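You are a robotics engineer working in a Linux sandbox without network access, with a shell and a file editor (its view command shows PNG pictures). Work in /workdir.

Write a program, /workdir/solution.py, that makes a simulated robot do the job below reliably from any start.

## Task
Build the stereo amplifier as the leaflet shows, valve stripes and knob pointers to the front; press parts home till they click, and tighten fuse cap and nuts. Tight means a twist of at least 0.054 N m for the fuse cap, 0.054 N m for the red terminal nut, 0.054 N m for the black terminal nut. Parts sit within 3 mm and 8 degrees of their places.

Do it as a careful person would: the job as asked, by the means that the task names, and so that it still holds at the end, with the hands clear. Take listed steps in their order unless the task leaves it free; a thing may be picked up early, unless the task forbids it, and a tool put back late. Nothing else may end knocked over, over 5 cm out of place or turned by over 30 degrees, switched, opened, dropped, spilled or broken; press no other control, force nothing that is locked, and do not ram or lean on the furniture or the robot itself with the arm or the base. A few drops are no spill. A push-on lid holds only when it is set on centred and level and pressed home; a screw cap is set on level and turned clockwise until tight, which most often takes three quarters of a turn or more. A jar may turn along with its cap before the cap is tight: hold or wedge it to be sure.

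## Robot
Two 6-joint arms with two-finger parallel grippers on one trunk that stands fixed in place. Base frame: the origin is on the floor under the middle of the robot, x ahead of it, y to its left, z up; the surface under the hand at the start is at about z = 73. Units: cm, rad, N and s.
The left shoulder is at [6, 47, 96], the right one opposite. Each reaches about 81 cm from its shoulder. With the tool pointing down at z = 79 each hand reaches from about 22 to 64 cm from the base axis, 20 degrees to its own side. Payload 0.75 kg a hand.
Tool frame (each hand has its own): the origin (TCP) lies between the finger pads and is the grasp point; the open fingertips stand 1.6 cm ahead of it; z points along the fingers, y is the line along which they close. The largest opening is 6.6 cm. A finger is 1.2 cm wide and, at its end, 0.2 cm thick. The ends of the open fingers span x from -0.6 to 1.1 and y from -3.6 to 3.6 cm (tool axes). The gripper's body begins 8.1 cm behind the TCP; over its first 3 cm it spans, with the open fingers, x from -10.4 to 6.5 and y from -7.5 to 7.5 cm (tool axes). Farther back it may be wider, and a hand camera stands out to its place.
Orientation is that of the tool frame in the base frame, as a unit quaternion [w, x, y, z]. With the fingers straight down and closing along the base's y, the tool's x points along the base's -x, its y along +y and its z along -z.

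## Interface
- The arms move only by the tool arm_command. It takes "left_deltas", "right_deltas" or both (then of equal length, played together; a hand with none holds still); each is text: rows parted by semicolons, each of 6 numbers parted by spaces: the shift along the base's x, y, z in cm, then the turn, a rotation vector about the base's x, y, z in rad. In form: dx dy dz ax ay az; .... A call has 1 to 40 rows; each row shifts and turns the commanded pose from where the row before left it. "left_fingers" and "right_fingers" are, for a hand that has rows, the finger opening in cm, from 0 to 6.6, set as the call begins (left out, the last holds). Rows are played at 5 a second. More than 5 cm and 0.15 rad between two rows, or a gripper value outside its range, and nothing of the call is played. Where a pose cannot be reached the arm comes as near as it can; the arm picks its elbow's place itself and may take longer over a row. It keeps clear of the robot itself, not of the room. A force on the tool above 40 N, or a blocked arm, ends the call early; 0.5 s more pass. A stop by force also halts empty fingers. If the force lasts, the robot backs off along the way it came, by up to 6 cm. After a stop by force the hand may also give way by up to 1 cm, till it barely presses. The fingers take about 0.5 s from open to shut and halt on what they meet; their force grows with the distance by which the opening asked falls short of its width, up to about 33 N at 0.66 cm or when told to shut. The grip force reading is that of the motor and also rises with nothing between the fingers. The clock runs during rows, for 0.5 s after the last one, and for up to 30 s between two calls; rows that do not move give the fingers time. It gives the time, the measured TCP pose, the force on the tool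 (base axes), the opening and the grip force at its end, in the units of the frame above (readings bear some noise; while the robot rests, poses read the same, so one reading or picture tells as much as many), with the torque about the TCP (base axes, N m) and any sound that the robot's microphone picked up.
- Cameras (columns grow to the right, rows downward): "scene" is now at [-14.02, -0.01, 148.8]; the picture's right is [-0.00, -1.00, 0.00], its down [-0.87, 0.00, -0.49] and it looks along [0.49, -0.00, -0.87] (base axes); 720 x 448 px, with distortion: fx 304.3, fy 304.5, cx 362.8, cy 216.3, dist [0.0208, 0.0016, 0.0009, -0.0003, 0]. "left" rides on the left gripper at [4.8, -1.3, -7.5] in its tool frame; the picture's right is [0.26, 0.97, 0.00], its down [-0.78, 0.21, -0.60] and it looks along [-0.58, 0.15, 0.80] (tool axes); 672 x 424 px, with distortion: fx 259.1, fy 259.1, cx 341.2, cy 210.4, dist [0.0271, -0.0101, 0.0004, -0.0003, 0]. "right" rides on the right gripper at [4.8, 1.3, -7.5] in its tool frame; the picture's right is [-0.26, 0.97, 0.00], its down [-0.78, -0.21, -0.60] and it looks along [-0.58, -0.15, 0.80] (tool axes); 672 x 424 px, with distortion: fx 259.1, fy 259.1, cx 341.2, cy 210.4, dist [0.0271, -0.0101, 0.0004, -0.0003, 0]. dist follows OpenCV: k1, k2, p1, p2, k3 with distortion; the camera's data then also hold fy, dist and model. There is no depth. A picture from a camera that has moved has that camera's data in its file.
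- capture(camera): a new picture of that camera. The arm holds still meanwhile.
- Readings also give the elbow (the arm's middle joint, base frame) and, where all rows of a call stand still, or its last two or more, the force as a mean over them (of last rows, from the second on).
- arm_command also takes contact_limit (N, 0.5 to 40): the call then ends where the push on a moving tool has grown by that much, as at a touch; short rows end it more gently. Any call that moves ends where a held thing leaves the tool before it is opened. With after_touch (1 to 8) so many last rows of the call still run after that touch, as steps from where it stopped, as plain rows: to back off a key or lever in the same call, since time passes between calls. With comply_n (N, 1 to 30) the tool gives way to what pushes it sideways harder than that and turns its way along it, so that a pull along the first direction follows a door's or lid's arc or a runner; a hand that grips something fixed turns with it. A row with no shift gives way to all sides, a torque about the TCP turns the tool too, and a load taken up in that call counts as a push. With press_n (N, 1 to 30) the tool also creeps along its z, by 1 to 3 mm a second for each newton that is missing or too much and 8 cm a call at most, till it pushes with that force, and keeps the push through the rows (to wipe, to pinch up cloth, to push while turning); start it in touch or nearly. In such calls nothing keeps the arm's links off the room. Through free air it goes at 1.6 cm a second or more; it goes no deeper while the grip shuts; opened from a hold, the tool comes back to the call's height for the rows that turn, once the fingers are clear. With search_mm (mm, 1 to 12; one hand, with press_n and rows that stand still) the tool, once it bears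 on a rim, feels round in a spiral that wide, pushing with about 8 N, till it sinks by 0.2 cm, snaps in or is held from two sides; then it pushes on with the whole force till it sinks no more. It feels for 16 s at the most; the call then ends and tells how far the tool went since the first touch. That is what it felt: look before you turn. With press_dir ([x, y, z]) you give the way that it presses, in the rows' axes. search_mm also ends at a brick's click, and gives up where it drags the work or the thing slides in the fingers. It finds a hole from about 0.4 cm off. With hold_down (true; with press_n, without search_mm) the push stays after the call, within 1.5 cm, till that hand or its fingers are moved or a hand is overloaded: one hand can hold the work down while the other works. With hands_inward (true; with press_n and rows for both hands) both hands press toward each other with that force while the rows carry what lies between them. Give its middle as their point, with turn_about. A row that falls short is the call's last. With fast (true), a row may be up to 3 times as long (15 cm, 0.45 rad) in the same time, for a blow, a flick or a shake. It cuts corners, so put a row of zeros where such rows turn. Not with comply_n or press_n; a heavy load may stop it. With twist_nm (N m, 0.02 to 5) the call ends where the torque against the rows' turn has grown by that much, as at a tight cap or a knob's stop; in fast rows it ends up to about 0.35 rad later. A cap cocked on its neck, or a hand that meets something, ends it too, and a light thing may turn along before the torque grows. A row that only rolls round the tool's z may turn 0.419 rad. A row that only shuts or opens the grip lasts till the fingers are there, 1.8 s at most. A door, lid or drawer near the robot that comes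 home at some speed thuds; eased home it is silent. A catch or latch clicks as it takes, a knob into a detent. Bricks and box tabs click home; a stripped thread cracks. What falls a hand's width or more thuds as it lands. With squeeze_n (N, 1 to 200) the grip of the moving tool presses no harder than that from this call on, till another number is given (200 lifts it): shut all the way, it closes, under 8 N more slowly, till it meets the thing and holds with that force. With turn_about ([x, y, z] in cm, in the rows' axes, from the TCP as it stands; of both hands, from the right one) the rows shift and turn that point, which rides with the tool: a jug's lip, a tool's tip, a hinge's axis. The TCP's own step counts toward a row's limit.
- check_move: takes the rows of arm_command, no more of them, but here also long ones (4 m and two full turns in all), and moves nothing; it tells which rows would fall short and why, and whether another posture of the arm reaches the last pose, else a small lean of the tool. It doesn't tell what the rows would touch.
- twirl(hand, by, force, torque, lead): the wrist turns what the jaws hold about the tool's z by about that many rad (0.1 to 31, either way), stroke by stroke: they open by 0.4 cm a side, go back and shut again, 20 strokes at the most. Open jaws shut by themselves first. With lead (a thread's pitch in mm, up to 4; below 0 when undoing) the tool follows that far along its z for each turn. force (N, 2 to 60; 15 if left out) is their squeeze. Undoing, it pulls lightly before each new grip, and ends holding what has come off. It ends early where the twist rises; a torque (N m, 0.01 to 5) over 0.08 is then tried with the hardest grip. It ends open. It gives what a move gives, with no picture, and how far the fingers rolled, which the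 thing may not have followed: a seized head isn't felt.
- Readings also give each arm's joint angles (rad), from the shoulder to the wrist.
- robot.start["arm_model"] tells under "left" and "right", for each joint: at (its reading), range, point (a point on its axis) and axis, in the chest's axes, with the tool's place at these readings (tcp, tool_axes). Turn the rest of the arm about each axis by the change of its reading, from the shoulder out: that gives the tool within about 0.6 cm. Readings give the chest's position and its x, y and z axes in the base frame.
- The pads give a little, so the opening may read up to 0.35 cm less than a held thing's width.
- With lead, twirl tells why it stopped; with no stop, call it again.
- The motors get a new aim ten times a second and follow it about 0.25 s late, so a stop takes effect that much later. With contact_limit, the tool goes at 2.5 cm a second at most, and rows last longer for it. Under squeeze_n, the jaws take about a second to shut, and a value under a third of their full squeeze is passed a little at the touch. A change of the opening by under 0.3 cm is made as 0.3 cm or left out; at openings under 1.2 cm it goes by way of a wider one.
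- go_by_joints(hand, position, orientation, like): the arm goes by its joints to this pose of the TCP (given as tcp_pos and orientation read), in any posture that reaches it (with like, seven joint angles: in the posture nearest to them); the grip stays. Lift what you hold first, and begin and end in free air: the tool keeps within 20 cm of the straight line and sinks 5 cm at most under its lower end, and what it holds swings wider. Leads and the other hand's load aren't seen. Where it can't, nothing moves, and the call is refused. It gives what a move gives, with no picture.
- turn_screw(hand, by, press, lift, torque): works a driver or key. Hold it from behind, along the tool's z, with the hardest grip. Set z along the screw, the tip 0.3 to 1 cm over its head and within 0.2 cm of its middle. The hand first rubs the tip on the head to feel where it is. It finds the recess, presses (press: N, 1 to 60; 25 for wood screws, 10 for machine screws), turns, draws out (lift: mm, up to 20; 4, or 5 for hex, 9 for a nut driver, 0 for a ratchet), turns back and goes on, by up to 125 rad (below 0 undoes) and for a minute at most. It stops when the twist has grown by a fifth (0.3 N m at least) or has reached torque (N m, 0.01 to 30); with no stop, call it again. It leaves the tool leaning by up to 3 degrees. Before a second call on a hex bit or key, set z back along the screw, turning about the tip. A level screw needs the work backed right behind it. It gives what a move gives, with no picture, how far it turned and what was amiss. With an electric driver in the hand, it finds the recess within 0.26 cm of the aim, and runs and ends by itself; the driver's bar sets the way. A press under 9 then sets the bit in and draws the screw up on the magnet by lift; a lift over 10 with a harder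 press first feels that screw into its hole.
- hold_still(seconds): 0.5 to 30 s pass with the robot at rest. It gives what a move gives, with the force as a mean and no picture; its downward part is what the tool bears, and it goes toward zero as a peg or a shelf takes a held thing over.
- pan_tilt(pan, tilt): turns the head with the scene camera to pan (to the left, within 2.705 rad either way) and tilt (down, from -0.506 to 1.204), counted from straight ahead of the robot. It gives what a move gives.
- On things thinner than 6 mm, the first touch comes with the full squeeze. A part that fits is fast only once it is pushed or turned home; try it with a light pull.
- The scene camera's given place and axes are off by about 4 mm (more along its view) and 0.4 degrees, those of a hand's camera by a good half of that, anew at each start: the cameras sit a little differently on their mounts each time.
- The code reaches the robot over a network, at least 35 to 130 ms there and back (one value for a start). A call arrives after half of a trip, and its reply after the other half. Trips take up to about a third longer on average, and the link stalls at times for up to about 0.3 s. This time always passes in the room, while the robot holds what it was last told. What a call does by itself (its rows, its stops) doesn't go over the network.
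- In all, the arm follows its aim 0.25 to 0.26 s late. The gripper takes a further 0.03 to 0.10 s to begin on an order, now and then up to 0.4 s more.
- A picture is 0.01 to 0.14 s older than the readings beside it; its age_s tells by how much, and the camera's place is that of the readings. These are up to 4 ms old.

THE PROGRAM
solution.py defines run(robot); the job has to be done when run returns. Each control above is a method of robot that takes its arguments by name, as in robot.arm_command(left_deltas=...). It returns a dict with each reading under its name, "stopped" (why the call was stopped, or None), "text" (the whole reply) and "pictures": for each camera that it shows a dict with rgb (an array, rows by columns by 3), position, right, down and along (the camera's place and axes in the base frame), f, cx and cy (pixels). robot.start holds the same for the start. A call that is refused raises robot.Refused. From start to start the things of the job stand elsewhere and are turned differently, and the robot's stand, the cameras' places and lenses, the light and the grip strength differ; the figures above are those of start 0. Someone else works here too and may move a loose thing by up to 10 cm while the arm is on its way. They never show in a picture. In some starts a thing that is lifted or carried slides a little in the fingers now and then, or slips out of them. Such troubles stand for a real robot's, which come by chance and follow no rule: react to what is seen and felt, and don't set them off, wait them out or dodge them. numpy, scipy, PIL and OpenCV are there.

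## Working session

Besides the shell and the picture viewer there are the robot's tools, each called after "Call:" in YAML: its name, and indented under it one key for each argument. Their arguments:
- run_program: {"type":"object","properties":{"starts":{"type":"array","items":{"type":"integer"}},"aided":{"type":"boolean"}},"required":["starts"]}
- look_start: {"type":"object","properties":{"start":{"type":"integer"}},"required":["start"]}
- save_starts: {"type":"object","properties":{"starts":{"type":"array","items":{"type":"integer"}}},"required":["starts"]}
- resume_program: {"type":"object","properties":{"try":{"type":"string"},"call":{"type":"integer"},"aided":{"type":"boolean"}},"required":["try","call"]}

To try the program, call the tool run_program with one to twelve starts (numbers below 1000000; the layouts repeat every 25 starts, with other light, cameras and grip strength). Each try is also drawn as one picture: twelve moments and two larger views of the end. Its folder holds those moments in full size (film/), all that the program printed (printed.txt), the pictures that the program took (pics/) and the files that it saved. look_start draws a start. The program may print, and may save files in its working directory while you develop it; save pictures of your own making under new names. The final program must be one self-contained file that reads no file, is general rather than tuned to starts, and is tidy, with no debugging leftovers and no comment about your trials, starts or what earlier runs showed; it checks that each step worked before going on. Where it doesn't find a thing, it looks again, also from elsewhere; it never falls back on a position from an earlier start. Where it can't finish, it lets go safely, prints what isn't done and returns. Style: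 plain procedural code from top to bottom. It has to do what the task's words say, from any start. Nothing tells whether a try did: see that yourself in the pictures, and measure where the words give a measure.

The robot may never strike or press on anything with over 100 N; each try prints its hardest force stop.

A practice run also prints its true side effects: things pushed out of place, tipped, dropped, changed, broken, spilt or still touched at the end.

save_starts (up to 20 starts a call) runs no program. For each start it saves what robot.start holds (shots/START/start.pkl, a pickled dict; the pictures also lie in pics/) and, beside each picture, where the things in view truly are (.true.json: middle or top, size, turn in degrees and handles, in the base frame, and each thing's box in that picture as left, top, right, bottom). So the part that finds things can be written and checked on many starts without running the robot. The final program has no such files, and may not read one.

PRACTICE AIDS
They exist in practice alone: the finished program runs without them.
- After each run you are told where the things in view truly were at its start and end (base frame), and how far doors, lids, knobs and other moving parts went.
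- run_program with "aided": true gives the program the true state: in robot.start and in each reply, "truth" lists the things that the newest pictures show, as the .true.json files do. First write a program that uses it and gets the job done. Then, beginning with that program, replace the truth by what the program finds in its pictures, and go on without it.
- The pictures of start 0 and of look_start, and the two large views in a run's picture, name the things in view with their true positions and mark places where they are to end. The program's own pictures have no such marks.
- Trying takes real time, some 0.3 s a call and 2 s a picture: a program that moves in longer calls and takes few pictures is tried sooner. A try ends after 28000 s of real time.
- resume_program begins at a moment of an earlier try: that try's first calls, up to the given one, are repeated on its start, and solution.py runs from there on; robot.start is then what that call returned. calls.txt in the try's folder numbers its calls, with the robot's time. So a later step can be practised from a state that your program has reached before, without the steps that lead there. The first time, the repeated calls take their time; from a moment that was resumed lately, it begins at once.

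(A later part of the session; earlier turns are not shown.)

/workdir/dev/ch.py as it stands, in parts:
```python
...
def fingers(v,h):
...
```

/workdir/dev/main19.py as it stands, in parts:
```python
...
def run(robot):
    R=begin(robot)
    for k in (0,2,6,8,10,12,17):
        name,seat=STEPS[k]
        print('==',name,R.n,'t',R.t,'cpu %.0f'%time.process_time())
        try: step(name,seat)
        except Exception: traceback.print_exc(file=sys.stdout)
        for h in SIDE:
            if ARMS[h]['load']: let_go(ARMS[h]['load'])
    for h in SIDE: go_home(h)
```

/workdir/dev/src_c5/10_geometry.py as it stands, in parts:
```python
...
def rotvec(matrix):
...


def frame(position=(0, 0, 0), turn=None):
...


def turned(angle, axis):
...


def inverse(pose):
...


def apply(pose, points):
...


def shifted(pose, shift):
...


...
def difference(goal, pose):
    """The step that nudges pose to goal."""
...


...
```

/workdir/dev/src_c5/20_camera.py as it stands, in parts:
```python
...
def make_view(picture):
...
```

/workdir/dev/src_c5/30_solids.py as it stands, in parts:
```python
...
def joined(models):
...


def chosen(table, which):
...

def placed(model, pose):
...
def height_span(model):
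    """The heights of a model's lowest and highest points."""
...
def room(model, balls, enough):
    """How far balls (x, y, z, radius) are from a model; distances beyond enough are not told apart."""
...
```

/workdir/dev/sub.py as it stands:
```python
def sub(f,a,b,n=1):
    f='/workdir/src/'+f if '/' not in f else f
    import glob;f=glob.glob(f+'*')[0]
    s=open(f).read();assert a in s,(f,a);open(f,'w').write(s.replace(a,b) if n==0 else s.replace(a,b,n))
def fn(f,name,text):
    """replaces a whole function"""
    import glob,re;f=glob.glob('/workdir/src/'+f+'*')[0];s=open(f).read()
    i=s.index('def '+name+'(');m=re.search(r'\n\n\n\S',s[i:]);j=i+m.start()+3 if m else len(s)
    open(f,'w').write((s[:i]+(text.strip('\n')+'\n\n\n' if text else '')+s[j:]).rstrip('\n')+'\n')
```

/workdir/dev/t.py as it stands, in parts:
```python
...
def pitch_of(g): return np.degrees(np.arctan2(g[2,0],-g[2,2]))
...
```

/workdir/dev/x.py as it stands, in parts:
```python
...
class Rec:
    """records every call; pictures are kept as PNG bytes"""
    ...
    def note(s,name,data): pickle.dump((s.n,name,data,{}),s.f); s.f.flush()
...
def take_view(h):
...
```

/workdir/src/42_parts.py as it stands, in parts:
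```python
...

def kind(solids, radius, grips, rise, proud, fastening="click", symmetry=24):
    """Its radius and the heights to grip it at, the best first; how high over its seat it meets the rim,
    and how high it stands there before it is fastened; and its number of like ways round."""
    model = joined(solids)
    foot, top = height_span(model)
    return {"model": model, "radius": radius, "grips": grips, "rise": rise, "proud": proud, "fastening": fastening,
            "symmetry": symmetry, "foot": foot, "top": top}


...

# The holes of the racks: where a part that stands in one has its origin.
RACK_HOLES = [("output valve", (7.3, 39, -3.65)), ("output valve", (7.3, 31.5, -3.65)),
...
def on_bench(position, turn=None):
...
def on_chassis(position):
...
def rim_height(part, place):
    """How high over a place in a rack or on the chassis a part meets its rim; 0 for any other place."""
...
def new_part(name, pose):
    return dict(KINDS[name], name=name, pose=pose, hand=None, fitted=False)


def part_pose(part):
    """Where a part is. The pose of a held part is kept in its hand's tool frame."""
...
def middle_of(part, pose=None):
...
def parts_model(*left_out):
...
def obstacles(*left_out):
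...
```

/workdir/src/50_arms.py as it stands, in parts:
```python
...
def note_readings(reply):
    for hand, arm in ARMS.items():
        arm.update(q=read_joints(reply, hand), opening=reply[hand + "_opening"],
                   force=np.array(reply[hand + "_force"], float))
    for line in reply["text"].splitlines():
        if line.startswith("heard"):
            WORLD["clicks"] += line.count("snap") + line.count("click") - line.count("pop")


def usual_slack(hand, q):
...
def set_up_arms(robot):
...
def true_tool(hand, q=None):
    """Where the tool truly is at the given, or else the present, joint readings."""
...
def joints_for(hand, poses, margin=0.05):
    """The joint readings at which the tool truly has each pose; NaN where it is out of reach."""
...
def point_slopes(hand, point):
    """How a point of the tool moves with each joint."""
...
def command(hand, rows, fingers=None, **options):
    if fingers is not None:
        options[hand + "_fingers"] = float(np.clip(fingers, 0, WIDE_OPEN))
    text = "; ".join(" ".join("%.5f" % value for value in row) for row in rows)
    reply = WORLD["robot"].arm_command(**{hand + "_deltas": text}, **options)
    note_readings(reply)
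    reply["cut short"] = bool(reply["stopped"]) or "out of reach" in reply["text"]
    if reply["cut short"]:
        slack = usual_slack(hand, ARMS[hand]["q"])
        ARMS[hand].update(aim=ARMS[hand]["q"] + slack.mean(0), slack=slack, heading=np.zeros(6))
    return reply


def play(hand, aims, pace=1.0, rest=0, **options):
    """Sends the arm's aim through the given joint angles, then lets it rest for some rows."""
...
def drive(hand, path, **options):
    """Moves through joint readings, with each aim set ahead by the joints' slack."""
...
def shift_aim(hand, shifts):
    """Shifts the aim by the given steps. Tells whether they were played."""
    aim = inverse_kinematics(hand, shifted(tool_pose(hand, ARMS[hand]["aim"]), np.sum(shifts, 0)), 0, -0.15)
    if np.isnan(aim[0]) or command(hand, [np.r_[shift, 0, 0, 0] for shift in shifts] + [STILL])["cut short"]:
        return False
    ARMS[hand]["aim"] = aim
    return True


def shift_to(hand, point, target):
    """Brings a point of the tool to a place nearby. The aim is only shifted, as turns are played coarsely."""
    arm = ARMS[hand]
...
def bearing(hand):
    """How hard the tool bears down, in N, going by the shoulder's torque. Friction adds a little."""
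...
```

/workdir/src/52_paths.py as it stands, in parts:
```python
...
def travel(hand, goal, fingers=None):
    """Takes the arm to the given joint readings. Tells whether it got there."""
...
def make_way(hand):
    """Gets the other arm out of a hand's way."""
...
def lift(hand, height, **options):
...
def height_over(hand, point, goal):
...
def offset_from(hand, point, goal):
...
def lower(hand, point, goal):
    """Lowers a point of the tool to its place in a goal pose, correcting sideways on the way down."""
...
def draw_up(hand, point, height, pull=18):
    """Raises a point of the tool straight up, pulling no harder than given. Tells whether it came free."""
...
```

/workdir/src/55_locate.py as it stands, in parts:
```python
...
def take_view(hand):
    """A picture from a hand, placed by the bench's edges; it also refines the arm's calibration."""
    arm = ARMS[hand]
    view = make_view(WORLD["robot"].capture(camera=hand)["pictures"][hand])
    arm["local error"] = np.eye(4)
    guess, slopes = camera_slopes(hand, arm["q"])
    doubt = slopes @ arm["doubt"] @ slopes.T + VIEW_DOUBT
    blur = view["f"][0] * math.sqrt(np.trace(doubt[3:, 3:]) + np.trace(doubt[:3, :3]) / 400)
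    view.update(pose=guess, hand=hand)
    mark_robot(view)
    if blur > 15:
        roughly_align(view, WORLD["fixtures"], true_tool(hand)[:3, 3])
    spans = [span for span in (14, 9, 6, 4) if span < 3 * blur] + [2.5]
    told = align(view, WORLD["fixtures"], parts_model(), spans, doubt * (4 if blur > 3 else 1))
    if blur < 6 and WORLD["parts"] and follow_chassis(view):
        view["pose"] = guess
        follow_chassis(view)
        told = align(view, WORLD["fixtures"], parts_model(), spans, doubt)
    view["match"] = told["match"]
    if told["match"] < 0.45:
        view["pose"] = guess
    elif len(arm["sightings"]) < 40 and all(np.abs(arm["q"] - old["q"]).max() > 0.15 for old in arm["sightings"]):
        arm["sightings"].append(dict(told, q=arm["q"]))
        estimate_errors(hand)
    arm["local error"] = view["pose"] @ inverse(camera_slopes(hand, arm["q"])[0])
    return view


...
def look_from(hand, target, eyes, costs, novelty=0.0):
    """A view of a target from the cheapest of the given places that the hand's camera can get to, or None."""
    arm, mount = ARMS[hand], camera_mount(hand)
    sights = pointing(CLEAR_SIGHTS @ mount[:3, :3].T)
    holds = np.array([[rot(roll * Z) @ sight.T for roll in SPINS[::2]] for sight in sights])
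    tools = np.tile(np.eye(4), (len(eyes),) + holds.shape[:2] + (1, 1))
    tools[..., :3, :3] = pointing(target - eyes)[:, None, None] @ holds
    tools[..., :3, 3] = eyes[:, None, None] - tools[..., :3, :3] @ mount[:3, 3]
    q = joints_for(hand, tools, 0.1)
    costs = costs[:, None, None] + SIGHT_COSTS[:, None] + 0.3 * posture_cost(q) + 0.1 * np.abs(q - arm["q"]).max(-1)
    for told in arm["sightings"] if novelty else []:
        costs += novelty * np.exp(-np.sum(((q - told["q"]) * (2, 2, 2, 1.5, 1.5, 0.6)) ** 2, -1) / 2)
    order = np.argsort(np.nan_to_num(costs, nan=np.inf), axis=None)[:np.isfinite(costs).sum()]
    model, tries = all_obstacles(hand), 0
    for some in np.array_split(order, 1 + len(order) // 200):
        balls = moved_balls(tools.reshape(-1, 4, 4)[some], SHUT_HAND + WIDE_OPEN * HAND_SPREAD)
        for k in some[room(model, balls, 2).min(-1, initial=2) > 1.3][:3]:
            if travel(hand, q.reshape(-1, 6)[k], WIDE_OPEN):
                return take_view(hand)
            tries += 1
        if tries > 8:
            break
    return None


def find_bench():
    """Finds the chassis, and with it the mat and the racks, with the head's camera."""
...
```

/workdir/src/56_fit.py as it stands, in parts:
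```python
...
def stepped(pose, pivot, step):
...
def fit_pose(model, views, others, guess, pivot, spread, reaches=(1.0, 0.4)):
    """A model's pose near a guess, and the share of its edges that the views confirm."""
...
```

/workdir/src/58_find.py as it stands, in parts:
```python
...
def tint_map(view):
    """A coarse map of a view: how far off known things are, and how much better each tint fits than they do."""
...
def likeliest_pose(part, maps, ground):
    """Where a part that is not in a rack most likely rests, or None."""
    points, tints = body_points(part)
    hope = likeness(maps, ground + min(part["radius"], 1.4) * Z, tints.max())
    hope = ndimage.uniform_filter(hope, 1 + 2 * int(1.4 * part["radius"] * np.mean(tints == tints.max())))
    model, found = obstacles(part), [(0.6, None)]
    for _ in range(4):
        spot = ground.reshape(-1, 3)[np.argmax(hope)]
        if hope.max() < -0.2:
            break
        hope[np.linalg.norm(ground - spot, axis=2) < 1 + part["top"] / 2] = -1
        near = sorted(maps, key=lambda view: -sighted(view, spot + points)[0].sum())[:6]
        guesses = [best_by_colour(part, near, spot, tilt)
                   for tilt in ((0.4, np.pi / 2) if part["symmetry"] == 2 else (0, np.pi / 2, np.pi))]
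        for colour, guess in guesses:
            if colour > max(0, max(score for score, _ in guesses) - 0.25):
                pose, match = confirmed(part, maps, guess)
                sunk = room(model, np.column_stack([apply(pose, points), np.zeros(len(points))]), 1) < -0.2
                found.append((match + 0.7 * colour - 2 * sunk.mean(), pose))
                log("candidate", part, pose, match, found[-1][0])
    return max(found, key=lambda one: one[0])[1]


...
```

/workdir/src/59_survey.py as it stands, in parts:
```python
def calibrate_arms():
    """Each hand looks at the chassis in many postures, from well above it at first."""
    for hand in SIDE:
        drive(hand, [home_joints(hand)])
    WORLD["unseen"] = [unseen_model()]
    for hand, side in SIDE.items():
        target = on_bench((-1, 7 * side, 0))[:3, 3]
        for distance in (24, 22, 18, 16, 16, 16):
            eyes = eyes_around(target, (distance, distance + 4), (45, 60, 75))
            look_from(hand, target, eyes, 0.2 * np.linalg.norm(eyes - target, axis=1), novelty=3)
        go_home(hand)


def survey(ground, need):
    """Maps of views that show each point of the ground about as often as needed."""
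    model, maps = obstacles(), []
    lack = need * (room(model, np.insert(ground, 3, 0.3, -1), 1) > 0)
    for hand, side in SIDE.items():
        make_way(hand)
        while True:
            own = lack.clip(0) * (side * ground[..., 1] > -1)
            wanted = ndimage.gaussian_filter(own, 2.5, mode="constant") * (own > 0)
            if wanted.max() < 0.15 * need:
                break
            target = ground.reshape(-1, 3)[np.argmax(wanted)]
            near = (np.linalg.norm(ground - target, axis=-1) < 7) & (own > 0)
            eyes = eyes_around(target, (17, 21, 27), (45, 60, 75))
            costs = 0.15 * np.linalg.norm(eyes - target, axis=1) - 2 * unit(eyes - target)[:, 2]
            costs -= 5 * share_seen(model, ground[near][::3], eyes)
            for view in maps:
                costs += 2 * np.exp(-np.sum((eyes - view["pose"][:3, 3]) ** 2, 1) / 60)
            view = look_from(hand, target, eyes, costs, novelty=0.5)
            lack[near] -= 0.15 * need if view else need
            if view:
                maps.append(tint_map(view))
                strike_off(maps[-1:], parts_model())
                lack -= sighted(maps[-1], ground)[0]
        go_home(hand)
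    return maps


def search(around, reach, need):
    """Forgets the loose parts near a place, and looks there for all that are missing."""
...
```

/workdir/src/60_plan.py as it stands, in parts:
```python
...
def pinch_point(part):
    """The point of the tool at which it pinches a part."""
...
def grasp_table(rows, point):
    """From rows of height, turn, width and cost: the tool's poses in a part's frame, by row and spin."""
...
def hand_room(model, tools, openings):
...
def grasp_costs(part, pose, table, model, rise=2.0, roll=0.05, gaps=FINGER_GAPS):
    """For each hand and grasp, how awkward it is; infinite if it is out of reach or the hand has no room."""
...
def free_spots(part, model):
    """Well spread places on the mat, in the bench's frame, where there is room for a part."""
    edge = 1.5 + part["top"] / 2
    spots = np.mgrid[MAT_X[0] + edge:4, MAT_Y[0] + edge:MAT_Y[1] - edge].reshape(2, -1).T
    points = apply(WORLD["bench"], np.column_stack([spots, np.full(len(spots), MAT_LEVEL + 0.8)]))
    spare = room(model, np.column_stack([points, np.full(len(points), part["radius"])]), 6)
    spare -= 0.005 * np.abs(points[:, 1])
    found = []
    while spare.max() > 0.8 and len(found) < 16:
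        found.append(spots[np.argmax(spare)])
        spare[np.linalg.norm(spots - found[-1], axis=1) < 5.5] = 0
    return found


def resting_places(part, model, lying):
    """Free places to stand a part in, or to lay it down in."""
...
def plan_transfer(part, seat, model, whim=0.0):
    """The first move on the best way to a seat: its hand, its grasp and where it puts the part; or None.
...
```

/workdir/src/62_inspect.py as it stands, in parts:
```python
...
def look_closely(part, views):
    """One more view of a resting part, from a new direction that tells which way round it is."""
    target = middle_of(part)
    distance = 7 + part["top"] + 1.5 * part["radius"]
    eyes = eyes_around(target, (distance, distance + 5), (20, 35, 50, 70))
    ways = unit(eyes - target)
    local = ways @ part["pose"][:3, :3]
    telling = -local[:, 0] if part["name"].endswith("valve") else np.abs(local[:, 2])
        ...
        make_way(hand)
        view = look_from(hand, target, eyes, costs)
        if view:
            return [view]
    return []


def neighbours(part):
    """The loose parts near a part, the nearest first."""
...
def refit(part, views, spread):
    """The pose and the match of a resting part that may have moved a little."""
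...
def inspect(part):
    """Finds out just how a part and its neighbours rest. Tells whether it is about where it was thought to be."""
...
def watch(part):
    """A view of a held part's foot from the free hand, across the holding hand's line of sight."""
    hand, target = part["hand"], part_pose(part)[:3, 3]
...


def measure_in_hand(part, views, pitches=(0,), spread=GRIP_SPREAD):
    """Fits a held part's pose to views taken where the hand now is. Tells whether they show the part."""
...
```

```bash
cd /workdir && rm -rf .git && cat > src/65_handle.py <<'EOF'
# ---------------------------------------------------------------------------
# Taking, placing and pressing parts.
# ---------------------------------------------------------------------------

def loose_opening(part, tool):
    """The widest opening around a part for which the fingers have room."""
    if part["width"] > 5:
        openings = np.linspace(WIDE_OPEN, part["width"] + 0.6, 3)
    else:
        openings = part["width"] + np.array([1.5, 1.1, 0.85, 0.6])
    spare = hand_room(obstacles(part), np.array([tool] * len(openings)), openings)
    return openings[np.argmax(np.minimum(spare + 0.2, (openings - part["width"]) / 2))]


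def grips(hand, part):
    return -0.45 < ARMS[hand]["opening"] - part["width"] < 0.35 and ARMS[hand]["opening"] > 0.25


def clearing_height(part, tool):
    """How far a tool must rise for its fingertips to be above a part."""
    return max(height_span(placed(part["model"], part_pose(part)))[1] - apply(tool, FINGERTIP)[2], 0) + 0.9


def joints_over(hand, tool, height):
    """Joint readings for the given height over a tool pose, or for as much of it as is within reach."""
    q = joints_for(hand, np.array([shifted(tool, z * Z) for z in np.linspace(height, 0.5 * height, 8)]), 0.02)
    return q[np.argmax(np.isfinite(q[:, 0]))]


def come_down(hand, goal, height):
    """Brings the tool straight down until it is the given height over a goal pose."""
    heights = np.linspace(true_tool(hand)[2, 3] - goal[2, 3], height, 3)[1:]
    path = joints_for(hand, np.array([shifted(goal, z * Z) for z in heights]), 0)
    return np.isfinite(path).all() and not drive(hand, list(path), pace=0.3, rest=2)["cut short"]


def reach_round(part, hand, grasp):
    """Brings the open fingers round a part, after a last look that it is still there. Tells whether they are."""
    goal, point = part["pose"] @ grasp, pinch_point(part)
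    above = joints_over(hand, goal, max(clearing_height(part, goal), 2.2))
    if not (make_way(hand) and travel(hand, above, loose_opening(part, goal))):
        return False
    views = [take_view(hand)]
    pose, match = refit(part, views, np.array([0.15, 0.15, 0.03, 0.003, 0.003, 0.03]))
    log("before", part, pose, views, match)
    if match < 0.25:
        return False
    part["pose"], goal = pose, pose @ grasp
    lower(hand, point, goal)
    log("hover", hand, point, goal, bearing(hand))
    if np.linalg.norm(offset_from(hand, point, goal)) < 0.3 and height_over(hand, point, goal) < 0.4:
        return True
    draw_up(hand, point, clearing_height(part, true_tool(hand)))
    return False


def let_go(part, hand):
    part.update(pose=part_pose(part), hand=None)
    ARMS[hand]["load"] = None
    command(hand, [STILL] * 3, fingers=max(loose_opening(part, true_tool(hand)), ARMS[hand]["opening"] + 0.6))
    draw_up(hand, pinch_point(part), clearing_height(part, true_tool(hand)))


def pick_up(part, hand, grasp):
    """Takes a part and lifts it. Tells whether the hand holds it."""
    if not reach_round(part, hand, grasp):
        return False
    point, rim = pinch_point(part), rim_height(part, part["pose"])
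    miss = apply(inverse(true_tool(hand)) @ part["pose"] @ grasp, point) - point
    command(hand, [STILL] * 4, fingers=0, squeeze_n=200)
    log("grip", miss, ARMS[hand]["opening"])
    if grips(hand, part):
        part.update(pose=shifted(inverse(grasp), miss * (1, 0, 1)), hand=hand)
        ARMS[hand]["load"] = part
        if draw_up(hand, apply(part["pose"], part["foot"] * Z), rim + 0.4, 30 if part["fast"] else 18):
            part["fast"] = False
            lift(hand, 3.0, rest=1)
            if grips(hand, part):
                return True
        relax(hand)
    let_go(part, hand)
    return False


def relax(hand):
    """Takes all push off the tool."""
    play(hand, [ARMS[hand]["q"] + ARMS[hand]["slack"].mean(0)], pace=0.2, rest=1)


def push_down(hand, point, goal, force):
    """Aims the joints so that a point of the tool, kept over its place in a goal pose, pushes straight down."""
    arm = ARMS[hand]
    q = joints_for(hand, shifted(goal, Z * height_over(hand, point, goal)), -0.1)
    lead = arm["slack"].mean(0) - GIVE * point_slopes(hand, point)[:, 2] * force / 100
    lead[1] += np.ptp(arm["slack"][:, 1]) / 2
    play(hand, [(arm["q"] if np.isnan(q[0]) else q) + lead], pace=0.2, rest=1)
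    log("push", hand, point, goal, bearing(hand))


def sink(hand, point, goal):
    """Lowers a point of the tool straight down till it bears on something. Gives its height over a goal pose."""
    start, height = true_tool(hand), height_over(hand, point, goal)
    for _ in range(30):
        played = shift_aim(hand, [-0.4 * offset_from(hand, point, start) - (0.2 if height < 2 else 0.4) * Z])
        before, height = height, height_over(hand, point, goal)
        log("sink", hand, point, goal, bearing(hand))
        if not played or height < -0.5 or bearing(hand) > TOUCH + 20 * max(before - height, 0):
            break
    return height


def feel_in(hand, point, goal, level):
    """Lowers a point of the tool, feeling for the hole where it bears on a rim. Tells whether it got below a level."""
    arm, rim = ARMS[hand], np.inf
    while level < sink(hand, point, goal) < rim - 0.1:
        rim = height_over(hand, point, goal)
        push_down(hand, point, goal, 8)
        lead = arm["aim"] - arm["q"]
        if height_over(hand, point, goal) > rim - 0.2:
            if not command(hand, [STILL] * 5, press_n=6, press_dir=[0, 0, -1], search_mm=5)["cut short"]:
                arm["aim"] = arm["q"] + lead
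            log("feel", hand, point, goal, bearing(hand))
    return height_over(hand, point, goal) <= level


def press_home(hand, point, goal, clicks):
    """Pushes harder and harder, easing what grows sideways, until more than so many clicks have been heard."""
    arm = ARMS[hand]
    for force in (8, 15):
        if WORLD["clicks"] <= clicks:
            push_down(hand, point, goal, force)
    first, slopes = arm["force"], point_slopes(hand, point)
    for _ in range(10):
        more = min(4.5, 34 - bearing(hand), 38 - np.linalg.norm(arm["force"]))
        change = 0.5 * (arm["force"] - first) * (1, 1, 0) - more * Z
        if (WORLD["clicks"] > clicks or height_over(hand, point, goal) < -0.8 or more < 1
                or not shift_aim(hand, [slopes.T * GIVE @ slopes @ change / 100])):
            break
        log("push", hand, point, goal, bearing(hand))


def misfit(part, place):
    """How far a part is off a place sideways and upward, and by what angle."""
    pose = inverse(place) @ part_pose(part)
    angles = [np.linalg.norm(rotvec(pose @ turned(spin, Z))) for spin in SPINS[::len(SPINS) // part["symmetry"]]]
    angle = min(angles) if part["symmetry"] <= 2 else np.arccos(np.clip(pose[2, 2], -1, 1))
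    return np.array([np.hypot(*pose[:2, 3]), pose[2, 3], angle])


def entry_level(part):
    """A part that is lower than this over its seat has gone in."""
    return min(part["proud"] + 0.38, (part["proud"] + part["rise"]) / 2)


def stands_in(part, place):
    return np.all(misfit(part, place) < (0.35, entry_level(part), 0.2))


def placeable(part, places):
    """For each place, whether a held part can be set down there as it now sits in the fingers."""
    tools = np.array(places) @ inverse(part["pose"])
    spare = hand_room(obstacles(part), tools, np.full(len(tools), part["width"] + 0.3))
    return np.isfinite(joints_for(part["hand"], tools, 0.02)[:, 0]) & (spare > -0.2)


def take_aim(part, anchor, place, hands):
    """Looks how a held part sits in the fingers. Gives its foot as a point of the tool, and the tool's goal."""
    measure_in_hand(part, [take_view(hand) for hand in hands])
    return apply(part["pose"], part["foot"] * Z), WORLD[anchor] @ place @ inverse(part["pose"])


def put(part, place):
    """Sets a held part in a place, and presses it home where it clicks. Tells whether it is there."""
    hand, rim, clicks = part["hand"], rim_height(part, place), WORLD["clicks"]
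    anchor = "chassis" if place[2, 3] > WORLD["chassis"][2, 3] and rim else "bench"
    place, hands = inverse(WORLD[anchor]) @ place, [hand]
    latches = anchor == "chassis" and part["fastening"] == "click"
    point, goal = take_aim(part, anchor, place, hands)
    if not (travel(hand, joints_over(hand, goal, rim + 2.0)) and grips(hand, part)):
        return False
    hands += [OTHER[hand]] * bool(rim and watch(part))
    point, goal = take_aim(part, anchor, place, hands)
    for _ in range(3):
        if not (grips(hand, part) and placeable(part, [WORLD[anchor] @ place])[0] and come_down(hand, goal, rim + 1)):
            break
        if not rim:
            lower(hand, point, shifted(goal, 0.3 * Z))
            sink(hand, point, goal)
            relax(hand)
            return height_over(hand, point, goal) < 0.8
        point, goal = take_aim(part, anchor, place, hands)
        lower(hand, point, shifted(goal, rim * Z))
        log("hover", hand, point, goal, bearing(hand))
        entered = feel_in(hand, point, goal, entry_level(part))
        for again in (latches, False):
            if entered and latches:
                press_home(hand, point, goal, clicks)
            relax(hand)
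            point, goal = take_aim(part, anchor, place, hands)
            part["fast"] = WORLD["clicks"] > clicks
            entered = stands_in(part, WORLD[anchor] @ place)
            log("misfit", misfit(part, WORLD[anchor] @ place), entered, part["fast"])
            if part["fast"] or not (entered and again):
                break
        if part["fast"] or entered:
            return True
        draw_up(hand, point, rim + 1.8 - height_over(hand, point, goal))
    return False


def put_away(part, origin):
    """Puts a held part back where it came from, or else down wherever the hand can."""
    model, turn = obstacles(part), frame(turn=part_pose(part)[:3, :3])
    places = [origin] + [pose @ turned(spin, Z) for lying in (False, True)
                         for pose in resting_places(part, model, lying)
                         for spin in SPINS[::6 if part["symmetry"] == 2 else 1]
                         if abs((pose @ turned(spin, Z) @ inverse(part["pose"]))[2, 1]) < 0.3]
    places += [frame(on_bench((x, y, MAT_LEVEL - height_span(placed(part["model"], turn))[0]))[:3, 3]) @ turn
               for x, y in free_spots(part, model)]
    for place in np.array(places)[placeable(part, places)][:9:4]:
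        if not grips(part["hand"], part) or put(part, place):
            break
    let_go(part, part["hand"])


def transfer(part, move):
    """Carries out a planned move. Tells whether the part got to its place."""
    origin, part["width"] = part["pose"], move["width"]
    chassis = WORLD["chassis"]
    log("plan", move)
    if not pick_up(part, move["hand"], move["grasp"]):
        return False
    if not put(part, WORLD["chassis"] @ inverse(chassis) @ move["place"] if move["last"] else move["place"]):
        log("put failed")
        put_away(part, origin)
        return False
    let_go(part, move["hand"])
    return True


def press_on_top(part):
    """Presses a part that stands in its seat home with the fingertips. Tells whether it clicked."""
    opening, clicks = 0.85 * part["radius"], WORLD["clicks"]
    table = grasp_table([(0, rot(pitch * Y), opening, 6 - 6 * np.cos(pitch)) for pitch in PITCHES], FINGERTIP)
    top = frame(apply(part["pose"], part["top"] * Z))
    costs = grasp_costs(dict(part, symmetry=1), top, table, obstacles(part), gaps=((0, 0),))
    k, row, spin = np.unravel_index(np.argmin(costs), costs.shape)
    hand, goal = list(SIDE)[k], top @ table["tool"][row, spin]
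    if np.isinf(costs.min()) or not (make_way(hand) and travel(hand, joints_over(hand, goal, 2.0), opening)):
        return False
    log("top", hand, np.degrees(PITCHES[row]))
    take_view(hand)
    lower(hand, FINGERTIP, shifted(goal, 0.3 * Z))
    sink(hand, FINGERTIP, goal)
    press_home(hand, FINGERTIP, shifted(goal, -0.4 * Z), clicks)
    relax(hand)
    draw_up(hand, FINGERTIP, 1.5)
    return WORLD["clicks"] > clicks
EOF
cat > src/67_screw.py <<'EOF'
def plan_stroke(part, seat):
    """The hand and the tool poses for the best clockwise stroke round a cap or nut; or None."""
    height = part["grips"][0] + part["proud"] / 2
    table = grasp_table([(height, rot(pitch * Y), part["width"], 10 - 10 * np.cos(pitch)) for pitch in PITCHES],
                        pinch_point(part))
    costs, lengths = grasp_costs(part, seat, table, obstacles(part)), (3, 5, 8, 12, 16)
    runs = np.array([np.max([np.roll(costs, k, 2) for k in range(length + 1)], 0) + 40 / length for length in lengths])
    for best in np.argsort(runs, axis=None)[:np.isfinite(runs).sum()]:
        n, k, row, spin = np.unravel_index(best, runs.shape)
        hand, tools = list(SIDE)[k], seat @ table["tool"][row, spin - np.arange(lengths[n] + 1)]
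        if np.abs(np.diff(joints_for(hand, tools), axis=0)).max() < 0.6:
            log("screw", hand, np.degrees(PITCHES[row]), lengths[n])
            return hand, tools
    return None


def screw_down(part, seat):
    """Turns a cap or nut, stroke by stroke, till its twist stops the hand twice running. Tells whether it did."""
    part["width"], point = 2 * part["radius"], pinch_point(part)
    stroke = plan_stroke(part, seat)
    if not stroke or not reach_round(part, stroke[0], inverse(part["pose"]) @ stroke[1][0]):
        return False
    hand, tools = stroke
    path, steps, stops = joints_for(hand, tools, 0), 0, 0
    while np.isfinite(path).all() and stops < 2 and steps < len(SPINS) * (3 + 15 * part["proud"]):
        command(hand, [STILL] * 5, fingers=0, squeeze_n=20)
        if not grips(hand, part):
            break
        reply = drive(hand, list(path[1:]), pace=0.5 if stops else 1.0, twist_nm=TIGHT)
        reached = int(np.argmin(np.abs(path - ARMS[hand]["q"]).sum(1)))
        stops = ("twist" in str(reply["stopped"]) or "torque" in str(reply["stopped"])) * (1 + stops * (reached < 4))
        steps += max(reached, 4)
        log("stroke", hand, point, tools[reached], reply, reached)
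        command(hand, [STILL] * 2, fingers=part["width"] + 1.1)
        if stops < 2:
            drive(hand, list(path[max(reached - 1, 0)::-1]), rest=1)
            for _ in range(3):
                if np.linalg.norm(apply(true_tool(hand), point) - apply(tools[0], point)) > 0.12:
                    shift_to(hand, point, apply(tools[0], point))
    let_go(part, hand)
    return stops == 2
EOF
cat > src/80_job.py <<'EOF'
# ---------------------------------------------------------------------------
# The job.
# ---------------------------------------------------------------------------

def search_everywhere(need):
    search(WORLD["bench"][:3, 3], 100, need)


def nearest_loose(name, seat):
    loose = [part for part in WORLD["parts"] if part["name"] == name and not part["fitted"]]
    return min(loose, key=lambda part: np.linalg.norm((part["pose"] - on_chassis(seat))[:3, 3]), default=None)


def fasten(part, seat):
    """Presses or screws home a part that stands in its seat, and looks at it again."""
    if part["fastening"] == "click":
        part["fast"] = press_on_top(part)
    else:
        part["fast"] = screw_down(part, on_chassis(seat))
    inspect(part)


def bring_on(part, seat, whim):
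    """Takes a part to its seat or on toward it, or else clears a neighbour away. Tells whether the part got on."""
    move = plan_transfer(part, on_chassis(seat), obstacles(part), whim)
    if move:
        return transfer(part, move)
    log("no plan")
    near = neighbours(part)
    for count, other in enumerate(near, 1):
        if plan_transfer(part, on_chassis(seat), obstacles(part, *near[:count])):
            move = plan_transfer(other, None, obstacles(other), whim) if inspect(other) else None
            if move:
                transfer(other, move)
                break
    return False


def carry_out(name, seat):
    """Fits one part, trying again where something goes amiss. Tells whether it is fast in its place."""
    setbacks = 0
    for _ in range(14):
        part = nearest_loose(name, seat)
        if not part or not (inspect(part) or part["fast"]):
            if part and setbacks < 3:
                search(middle_of(part), 14, 3)
            if not nearest_loose(name, seat) or setbacks >= 3:
                search_everywhere(4)
            setbacks += 1
            continue
        if stands_in(part, on_chassis(seat)) or part["fast"]:
            if part["fastening"] != "loose" and not part["fast"]:
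                fasten(part, seat)
            off = misfit(part, on_chassis(seat))
            log("seated", part, off)
            if (part["fast"] or part["fastening"] == "loose") and np.all(off < (0.8 + 0.1 * min(setbacks, 2)) * ALLOWED):
                part["fitted"] = True
                return True
            setbacks += 1
            if part["fastening"] == "screw" and off[1] < 0.6 * part["proud"]:
                continue
        setbacks += not bring_on(part, seat, min(setbacks, 2))
    return False


def run(robot):
    set_up_arms(robot)
    steps = list(STEPS)
    try:
        if find_bench():
            calibrate_arms()
            for need in (2.5, 5):
                if len(WORLD["parts"]) < len(STEPS):
                    search_everywhere(need)
            while steps and carry_out(*steps[0]):
                steps.pop(0)
    except robot.Refused as refusal:
        print("The robot refused a call:", refusal)
    if "bench" in WORLD:
        for arm in ARMS.values():
            if arm["load"]:
                put_away(arm["load"], part_pose(arm["load"]))
        for hand in SIDE:
            make_way(hand)
    print("Not done: " + ", ".join(name for name, _ in steps) if steps else "The amplifier is built.")
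EOF
cd dev && python3 - <<'EOF'
from sub import *
sub('42','hand=None, fitted=False)','hand=None, fast=False, fitted=False)')
sub('42','# The holes of the racks','''# How far a part may be off its seat sideways, upward and by angle, and the twist in N m that is taken for tight.
ALLOWED = np.array([0.3, 0.3, np.radians(8)])
TIGHT = 0.08

# The holes of the racks''')
fn('62','measure_in_hand','''
def measure_in_hand(part, views):
    """Fits a held part's pose to views taken where the hand now is."""
    tool = true_tool(part["hand"])
    pivot, others = tool @ frame(pinch_point(part)), joined([WORLD["fixtures"], parts_model(part)])
    fits = [(0.25, part_pose(part))]
    for pitch in (0, -0.3, 0.3):
        guess = stepped(part_pose(part), pivot, np.r_[0, 0, 0, pitch * Y])
        pose, match = fit_pose(part["model"], views, others, guess, pivot, GRIP_SPREAD)
        fits.append((match - 0.1 * abs(pitch), pose))
    match, pose = max(fits, key=lambda fit: fit[0])
    log("held", part, pose, views, match)
    part["pose"] = inverse(tool) @ pose
''')
sub('50','''force=np.array(reply[hand + "_force"], float))
    for line''','''force=np.array(reply[hand + "_force"], float))
    note_sounds(reply)


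def note_sounds(reply):
    for line''')
sub('55','''    view = make_view(WORLD["robot"].capture(camera=hand)["pictures"][hand])
''','''    reply = WORLD["robot"].capture(camera=hand)
    note_sounds(reply)
    view = make_view(reply["pictures"][hand])
''')
sub('55','''    """A view of a target from the cheapest of the given places that the hand's camera can get to, or None."""''','''    """Points a hand's camera at a target from the cheapest place that it can get to. Tells whether it could."""''')
sub('55','''                return take_view(hand)
            tries += 1
        if tries > 8:
            break
    return None''','''                return True
            tries += 1
        if tries > 8:
            break
    return False''')
sub('59','''            look_from(hand, target, eyes, 0.2 * np.linalg.norm(eyes - target, axis=1), novelty=3)
''','''            if look_from(hand, target, eyes, 0.2 * np.linalg.norm(eyes - target, axis=1), novelty=3):
                take_view(hand)
''')
sub('59','''            view = look_from(hand, target, eyes, costs, novelty=0.5)
            lack[near] -= 0.15 * need if view else need
            if view:
                maps.append(tint_map(view))''','''            there = look_from(hand, target, eyes, costs, novelty=0.5)
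            lack[near] -= 0.15 * need if there else need
            if there:
                maps.append(tint_map(take_view(hand)))''')
sub('62','''        view = look_from(hand, target, eyes, costs)
        if view:
            return [view]''','''        if look_from(hand, target, eyes, costs):
            return [take_view(hand)]''')
sub('62','''"""A view of a held part's foot from the free hand, across the holding hand's line of sight."""''','''"""Has the free hand look at a held part's foot, across the other's line of sight. Tells whether it can."""''')
sub('60','''    """Well spread places on the mat, in the bench's frame, where there is room for a part."""
''','''    """Well spread places on the mat, in the bench's frame, where there is room for a part."""
    model = chosen(model, model["centre"][:, 2] > TABLE_HEIGHT + 1.05)
''')
EOF
cat > e.py <<'EOF'
from x import *
from t import *
import traceback
def start_no(): return int(os.getcwd().split('start')[-1].split('_')[0])
def f1(a,n=1): return '['+' '.join(('%.'+str(n)+'f')%v for v in np.ravel(a))+']'
def log(tag,*a):
    R=WORLD['robot']
    if tag in ('inspect','held','before'):
        part,pose,views=a[:3];d=difference(pose,part_pose(part))
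        R.note('fit',dict(tag=tag,name=part['name'],pose=pose,guess=part_pose(part),views=[v['n'] for v in views],match=a[3],index=[p is part for p in WORLD['parts']].index(True)))
        print(' ',R.n,tag,[v['n'] for v in views],f1([v['match'] for v in views],2),'d',f1(d[:3]*10),f1(np.degrees(d[3:]),0),f1(a[3:],2),*([where(part,pose),truth_line(dict(part,pose=pose))] if tag=='inspect' else []))
    elif tag in ('sink','push','hover','feel'):
        h,p,goal,f=a;T=true_tool(h)
        print('   ',R.n,tag,f1((apply(T,p)-apply(goal,p))*10),f1(np.degrees(difference(T,goal)[3:])),'%.0f'%f,'F',f1(ARMS[h]['force'],0))
    elif tag=='stroke':
        h,p,goal,r,k=a;T=true_tool(h)
        print('   ',R.n,tag,k,f1((apply(T,p)-apply(goal,p))*10),'tq',r[h+'_torque'],'F',f1(ARMS[h]['force'],0),ARMS[h]['opening'])
    elif tag=='candidate': print('      cand',a[0]['name'],where(a[0],a[1]),f1(a[2:],2))
    elif tag=='search':
        R.note('survey',[v['n'] for v in a[0]]);names=[n for n,_ in STEPS]
        for p in WORLD['parts']: names.remove(p['name'])
        print(' ',R.n,'SEARCH',len(a[0]),'views reach',a[1],'missing',names)
    elif tag=='plan': m=a[0];print(' ',R.n,'plan',m['hand'],'pitch %.0f'%pitch_of(m['grasp']),'h %.1f'%apply(m['grasp'],FINGERTIP)[2],'w',m['width'],'last' if m['last'] else 'rest '+f1(apply(inverse(WORLD['bench']),m['place'][:3,3])),'%.1f'%m['cost'])
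    elif tag=='seated': print(' ',R.n,'SEATED',a[0]['fast'],f1(a[1]*(10,10,57.3)),truth_line(a[0]))
    else: print(' ',R.n,tag,*[f1(x,2) if isinstance(x,np.ndarray) else '%.2f'%x if isinstance(x,float) else x for x in a])
L.log=log
def where(part,pose): return f1(apply(inverse(WORLD['bench']),middle_of(part,pose)))+' t%.0f'%np.degrees(np.arccos(np.clip(pose[2,2],-1,1)))
def truth_line(part):
    R=WORLD['robot'];c=[x for x in R.truth or [] if x['name']==part['name']]
    if not c: return ''
    b=WORLD['bench'][:3,3];o=min([np.array(v) for v in ((38.4,10,79.2),(48.4,0,79.2),(53.4,0,79.2))],key=lambda v:np.linalg.norm(v-b))
    t=min(c,key=lambda x:np.linalg.norm(x['centre']-o-middle_of(part)+b));return f"TRUE {f1(t['centre']-o)} yaw {t['yaw']} tilt {t['tilt']}"
_carry=L.carry_out
def carry(name,seat):
    R=WORLD['robot'];print('==',name,seat[1],R.n,'t',R.t,'cpu %.0f'%time.process_time())
    if ONLY and STEPS.index((name,seat)) not in ONLY: return True
    R.note('state',dict(WORLD={k:v for k,v in WORLD.items() if k!='robot'},ARMS=ARMS,step=STEPS.index((name,seat))))
    try:
        if not _carry(name,seat): print('  STEP FAILED')
    except Exception:
        traceback.print_exc(file=sys.stdout)
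        for h in SIDE:
            if ARMS[h]['load']: let_go(ARMS[h]['load'],h)
    return not os.path.exists('/workdir/STOP')
L.carry_out=carry
ONLY=[]
def run(robot):
    sys.stdout=open('out.txt','w',1);R=Rec(robot);L.run(R);print('END',R.n,'t',R.t,'cpu %.0f'%time.process_time())
EOF
cat > /workdir/solution.py <<'EOF'
import sys; sys.path.insert(0,'/workdir/dev')
import e
e.ONLY[:]=[0,1,2,3]
run=e.run
EOF
python3 -c "import e"; df -h /workdir | tail -1; du -sh /workdir/runs
```

```text
/dev/vda        252G  6.4G   75G   8% /
3.3G	/workdir/runs
```

Call:
run_program:
  starts: [5,12,19]
  aided: true

```text
start 5: the program ran to its end; ended at 1077 s after 533 calls; force stops 12, the hardest at 58 N; side effects: none; picture: runs/020_start5/film.png
truly, at the start (base frame, cm): cartridge fuse middle [45.7, -25.5, 75.6], turned -90.0 degrees; output valve middle [45.7, 49.0, 78.9], turned -115.0 degrees; rectifier valve middle [45.7, 34.0, 79.4], turned -70.0 degrees; output valve middle [45.7, 41.5, 78.9], turned -55.0 degrees; small driver valve middle [45.7, -13.0, 77.3], turned -75.0 degrees; valve shield middle [40.9, -24.3, 75.4], turned 48.0 degrees; smoothing capacitor middle [36.7, 39.0, 76.9], turned -90.0 degrees; output transformer middle [23.4, 23.9, 76.6], turned 4.0 degrees; pointer knob middle [27.7, 43.5, 75.0], turned -50.0 degrees; small driver valve middle [45.7, -19.5, 77.3], turned -120.0 degrees; valve shield middle [40.3, -12.5, 75.4], turned -31.0 degrees; smoothing capacitor middle [36.7, 32.5, 76.9], turned -90.0 degrees; output transformer middle [32.1, -36.7, 76.1], turned -90.0 degrees; pointer knob middle [27.7, 35.5, 75.0], turned -145.0 degrees; red terminal nut middle [24.4, -6.5, 74.8], turned 143.0 degrees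; black terminal nut middle [42.2, -39.6, 73.8], turned 51.0 degrees
truly, at the end (base frame, cm): output valve middle [45.7, 49.0, 78.9], turned -115.0 degrees; rectifier valve middle [45.7, 34.0, 79.4], turned -70.0 degrees; output valve middle [45.7, 41.5, 78.9], turned -55.0 degrees; small driver valve middle [45.7, -13.0, 77.3], turned -75.0 degrees; valve shield middle [41.2, -24.1, 75.4], turned 22.0 degrees; smoothing capacitor middle [36.7, 39.0, 76.9], turned -90.0 degrees; output transformer middle [23.4, 24.0, 76.6], turned 5.0 degrees; pointer knob middle [27.7, 43.5, 75.0], turned -50.0 degrees; small driver valve middle [45.7, -19.5, 77.3], turned -120.0 degrees; valve shield middle [40.4, -12.5, 75.4], turned -18.0 degrees; smoothing capacitor middle [36.7, 32.5, 76.9], turned -90.0 degrees; output transformer middle [32.1, -36.8, 76.1], turned -90.0 degrees; pointer knob middle [27.7, 35.5, 75.0], turned -145.0 degrees; red terminal nut middle [36.6, 25.0, 80.8], turned -50.0 degrees; black terminal nut middle [42.0, -39.7, 73.8], turned 50.0 degrees; fuse cap middle [32.0, 10.0, 81.6], turned -136.0 degrees

start 12: the program crashed; ended at 233 s after 91 calls; force stops 0; side effects: none; picture: runs/020_start12/film.png
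truly, at the start (base frame, cm): cartridge fuse middle [60.7, -35.5, 75.6], turned -90.0 degrees; output valve middle [60.7, 39.0, 78.9], turned -115.0 degrees; rectifier valve middle [60.7, 24.0, 79.4], turned -70.0 degrees; output valve middle [60.7, 31.5, 78.9], turned -55.0 degrees; small driver valve middle [60.7, -23.0, 77.3], turned -75.0 degrees; valve shield middle [39.3, -4.3, 75.4], turned -94.0 degrees; smoothing capacitor middle [44.0, 20.1, 75.5], turned 16.0 degrees; output transformer middle [40.8, 41.4, 76.6], turned 38.0 degrees; pointer knob middle [42.7, 33.5, 75.0], turned -50.0 degrees; small driver valve middle [60.7, -29.5, 77.3], turned -120.0 degrees; valve shield middle [56.3, -33.3, 75.4], turned 22.0 degrees; smoothing capacitor middle [51.7, 22.5, 76.9], turned -90.0 degrees; output transformer middle [58.9, -47.6, 76.0], turned -101.0 degrees; pointer knob middle [42.7, 25.5, 75.0], turned -145.0 degrees; red terminal nut middle [39.8, -29.9, 74.8], turned 159.0 degrees; black terminal nut middle [35.7, -42.2, 74.8], turned 112.0 degrees
truly, at the end (base frame, cm): cartridge fuse middle [60.7, -35.5, 75.6], turned -90.0 degrees; output valve middle [60.7, 39.0, 78.9], turned -115.0 degrees; rectifier valve middle [60.7, 24.0, 79.4], turned -70.0 degrees; output valve middle [60.7, 31.5, 78.9], turned -55.0 degrees; small driver valve middle [60.7, -23.0, 77.3], turned -75.0 degrees; valve shield middle [39.3, -4.3, 75.4], turned -94.0 degrees; smoothing capacitor middle [44.0, 20.1, 75.5], turned 16.0 degrees; output transformer middle [40.8, 41.4, 76.6], turned 38.0 degrees; pointer knob middle [42.7, 33.5, 75.0], turned -50.0 degrees; small driver valve middle [60.7, -29.5, 77.3], turned -120.0 degrees; valve shield middle [56.3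, -33.3, 75.4], turned 22.0 degrees; smoothing capacitor middle [51.7, 22.5, 76.9], turned -90.0 degrees; output transformer middle [58.9, -47.6, 76.0], turned -101.0 degrees; red terminal nut middle [39.8, -29.9, 74.8], turned 159.0 degrees; black terminal nut middle [35.7, -42.2, 74.8], turned 112.0 degrees; fuse cap middle [44.0, -20.7, 75.0], turned 162.0 degrees
Traceback (most recent call last):
  File "/workdir/dev/e.py", line 48, in run
    sys.stdout=open('out.txt','w',1);R=Rec(robot);L.run(R);print('END',R.n,'t',R.t,'cpu %.0f'%time.process_time())
                                                  ~~~~~^^^
  File "/workdir/src/80_job.py", line 74, in run
    search_everywhere(need)
    ~~~~~~~~~~~~~~~~~^^^^^^
  File "/workdir/src/80_job.py", line 6, in search_everywhere
    search(WORLD["bench"][:3, 3], 100, need)
    ~~~~~~^^^^^^^^^^^^^^^^^^^^^^^^^^^^^^^^^^
  File "/workdir/src/59_survey.py", line 48, in search
    maps = survey(ground_grid(2, around, reach) + 0.8 * Z, need)
  File "/workdir/src/59_survey.py", line 34, in survey
    lack[near] -= 0.15 * need if there else need
numpy._core._exceptions._UFuncOutputCastingError: Cannot cast ufunc 'subtract' output from dtype('float64') to dtype('int64') with casting rule 'same_kind'

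start 19: the program ran to its end; ended at 1168 s after 619 calls; force stops 0; side effects: none; picture: runs/020_start19/film.png
truly, at the start (base frame, cm): cartridge fuse middle [55.7, -35.5, 75.6], turned -90.0 degrees; output valve middle [55.7, 39.0, 78.9], turned -115.0 degrees; rectifier valve middle [55.7, 24.0, 79.4], turned -70.0 degrees; output valve middle [55.7, 31.5, 78.9], turned -55.0 degrees; small driver valve middle [55.7, -23.0, 77.3], turned -75.0 degrees; valve shield middle [42.1, -35.1, 75.4], turned 15.0 degrees; smoothing capacitor middle [35.4, -0.2, 75.5], turned -61.0 degrees; output transformer middle [43.7, 43.3, 76.6], turned 90.0 degrees; pointer knob middle [37.7, 33.5, 75.0], turned -50.0 degrees; small driver valve middle [55.7, -29.5, 77.3], turned -120.0 degrees; valve shield middle [50.2, -31.6, 75.4], turned -72.0 degrees; smoothing capacitor middle [34.7, 12.3, 75.5], turned -14.0 degrees; output transformer middle [43.9, -47.3, 76.1], turned -53.0 degrees; pointer knob middle [37.7, 25.5, 75.0], turned -145.0 degrees; red terminal nut middle [50.4, -36.0, 74.8], turned 150.0 degrees; black terminal nut middle [30.0, -25.1, 74.8], turned 156.0 degrees
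truly, at the end (base frame, cm): output valve middle [55.7, 39.0, 78.9], turned -115.0 degrees; rectifier valve middle [55.7, 24.0, 79.4], turned -70.0 degrees; output valve middle [55.7, 31.5, 78.9], turned -55.0 degrees; small driver valve middle [55.7, -23.0, 77.3], turned -75.0 degrees; valve shield middle [42.5, -35.1, 75.4], turned -7.0 degrees; smoothing capacitor middle [35.5, -0.5, 75.5], turned -64.0 degrees; output transformer middle [43.7, 43.3, 76.6], turned 90.0 degrees; pointer knob middle [37.7, 33.5, 75.0], turned -50.0 degrees; small driver valve middle [55.7, -29.5, 77.3], turned -120.0 degrees; valve shield middle [50.3, -31.7, 75.4], turned -60.0 degrees; smoothing capacitor middle [34.8, 12.3, 75.5], turned -16.0 degrees; output transformer middle [43.8, -47.4, 76.1], turned -53.0 degrees; pointer knob middle [37.7, 25.5, 75.0], turned -145.0 degrees; red terminal nut middle [46.6, 15.0, 80.8], turned 20.0 degrees; black terminal nut middle [30.0, -25.1, 74.8], turned 156.0 degrees; fuse cap middle [42.0, 0.0, 81.6], turned -164.0 degrees
```

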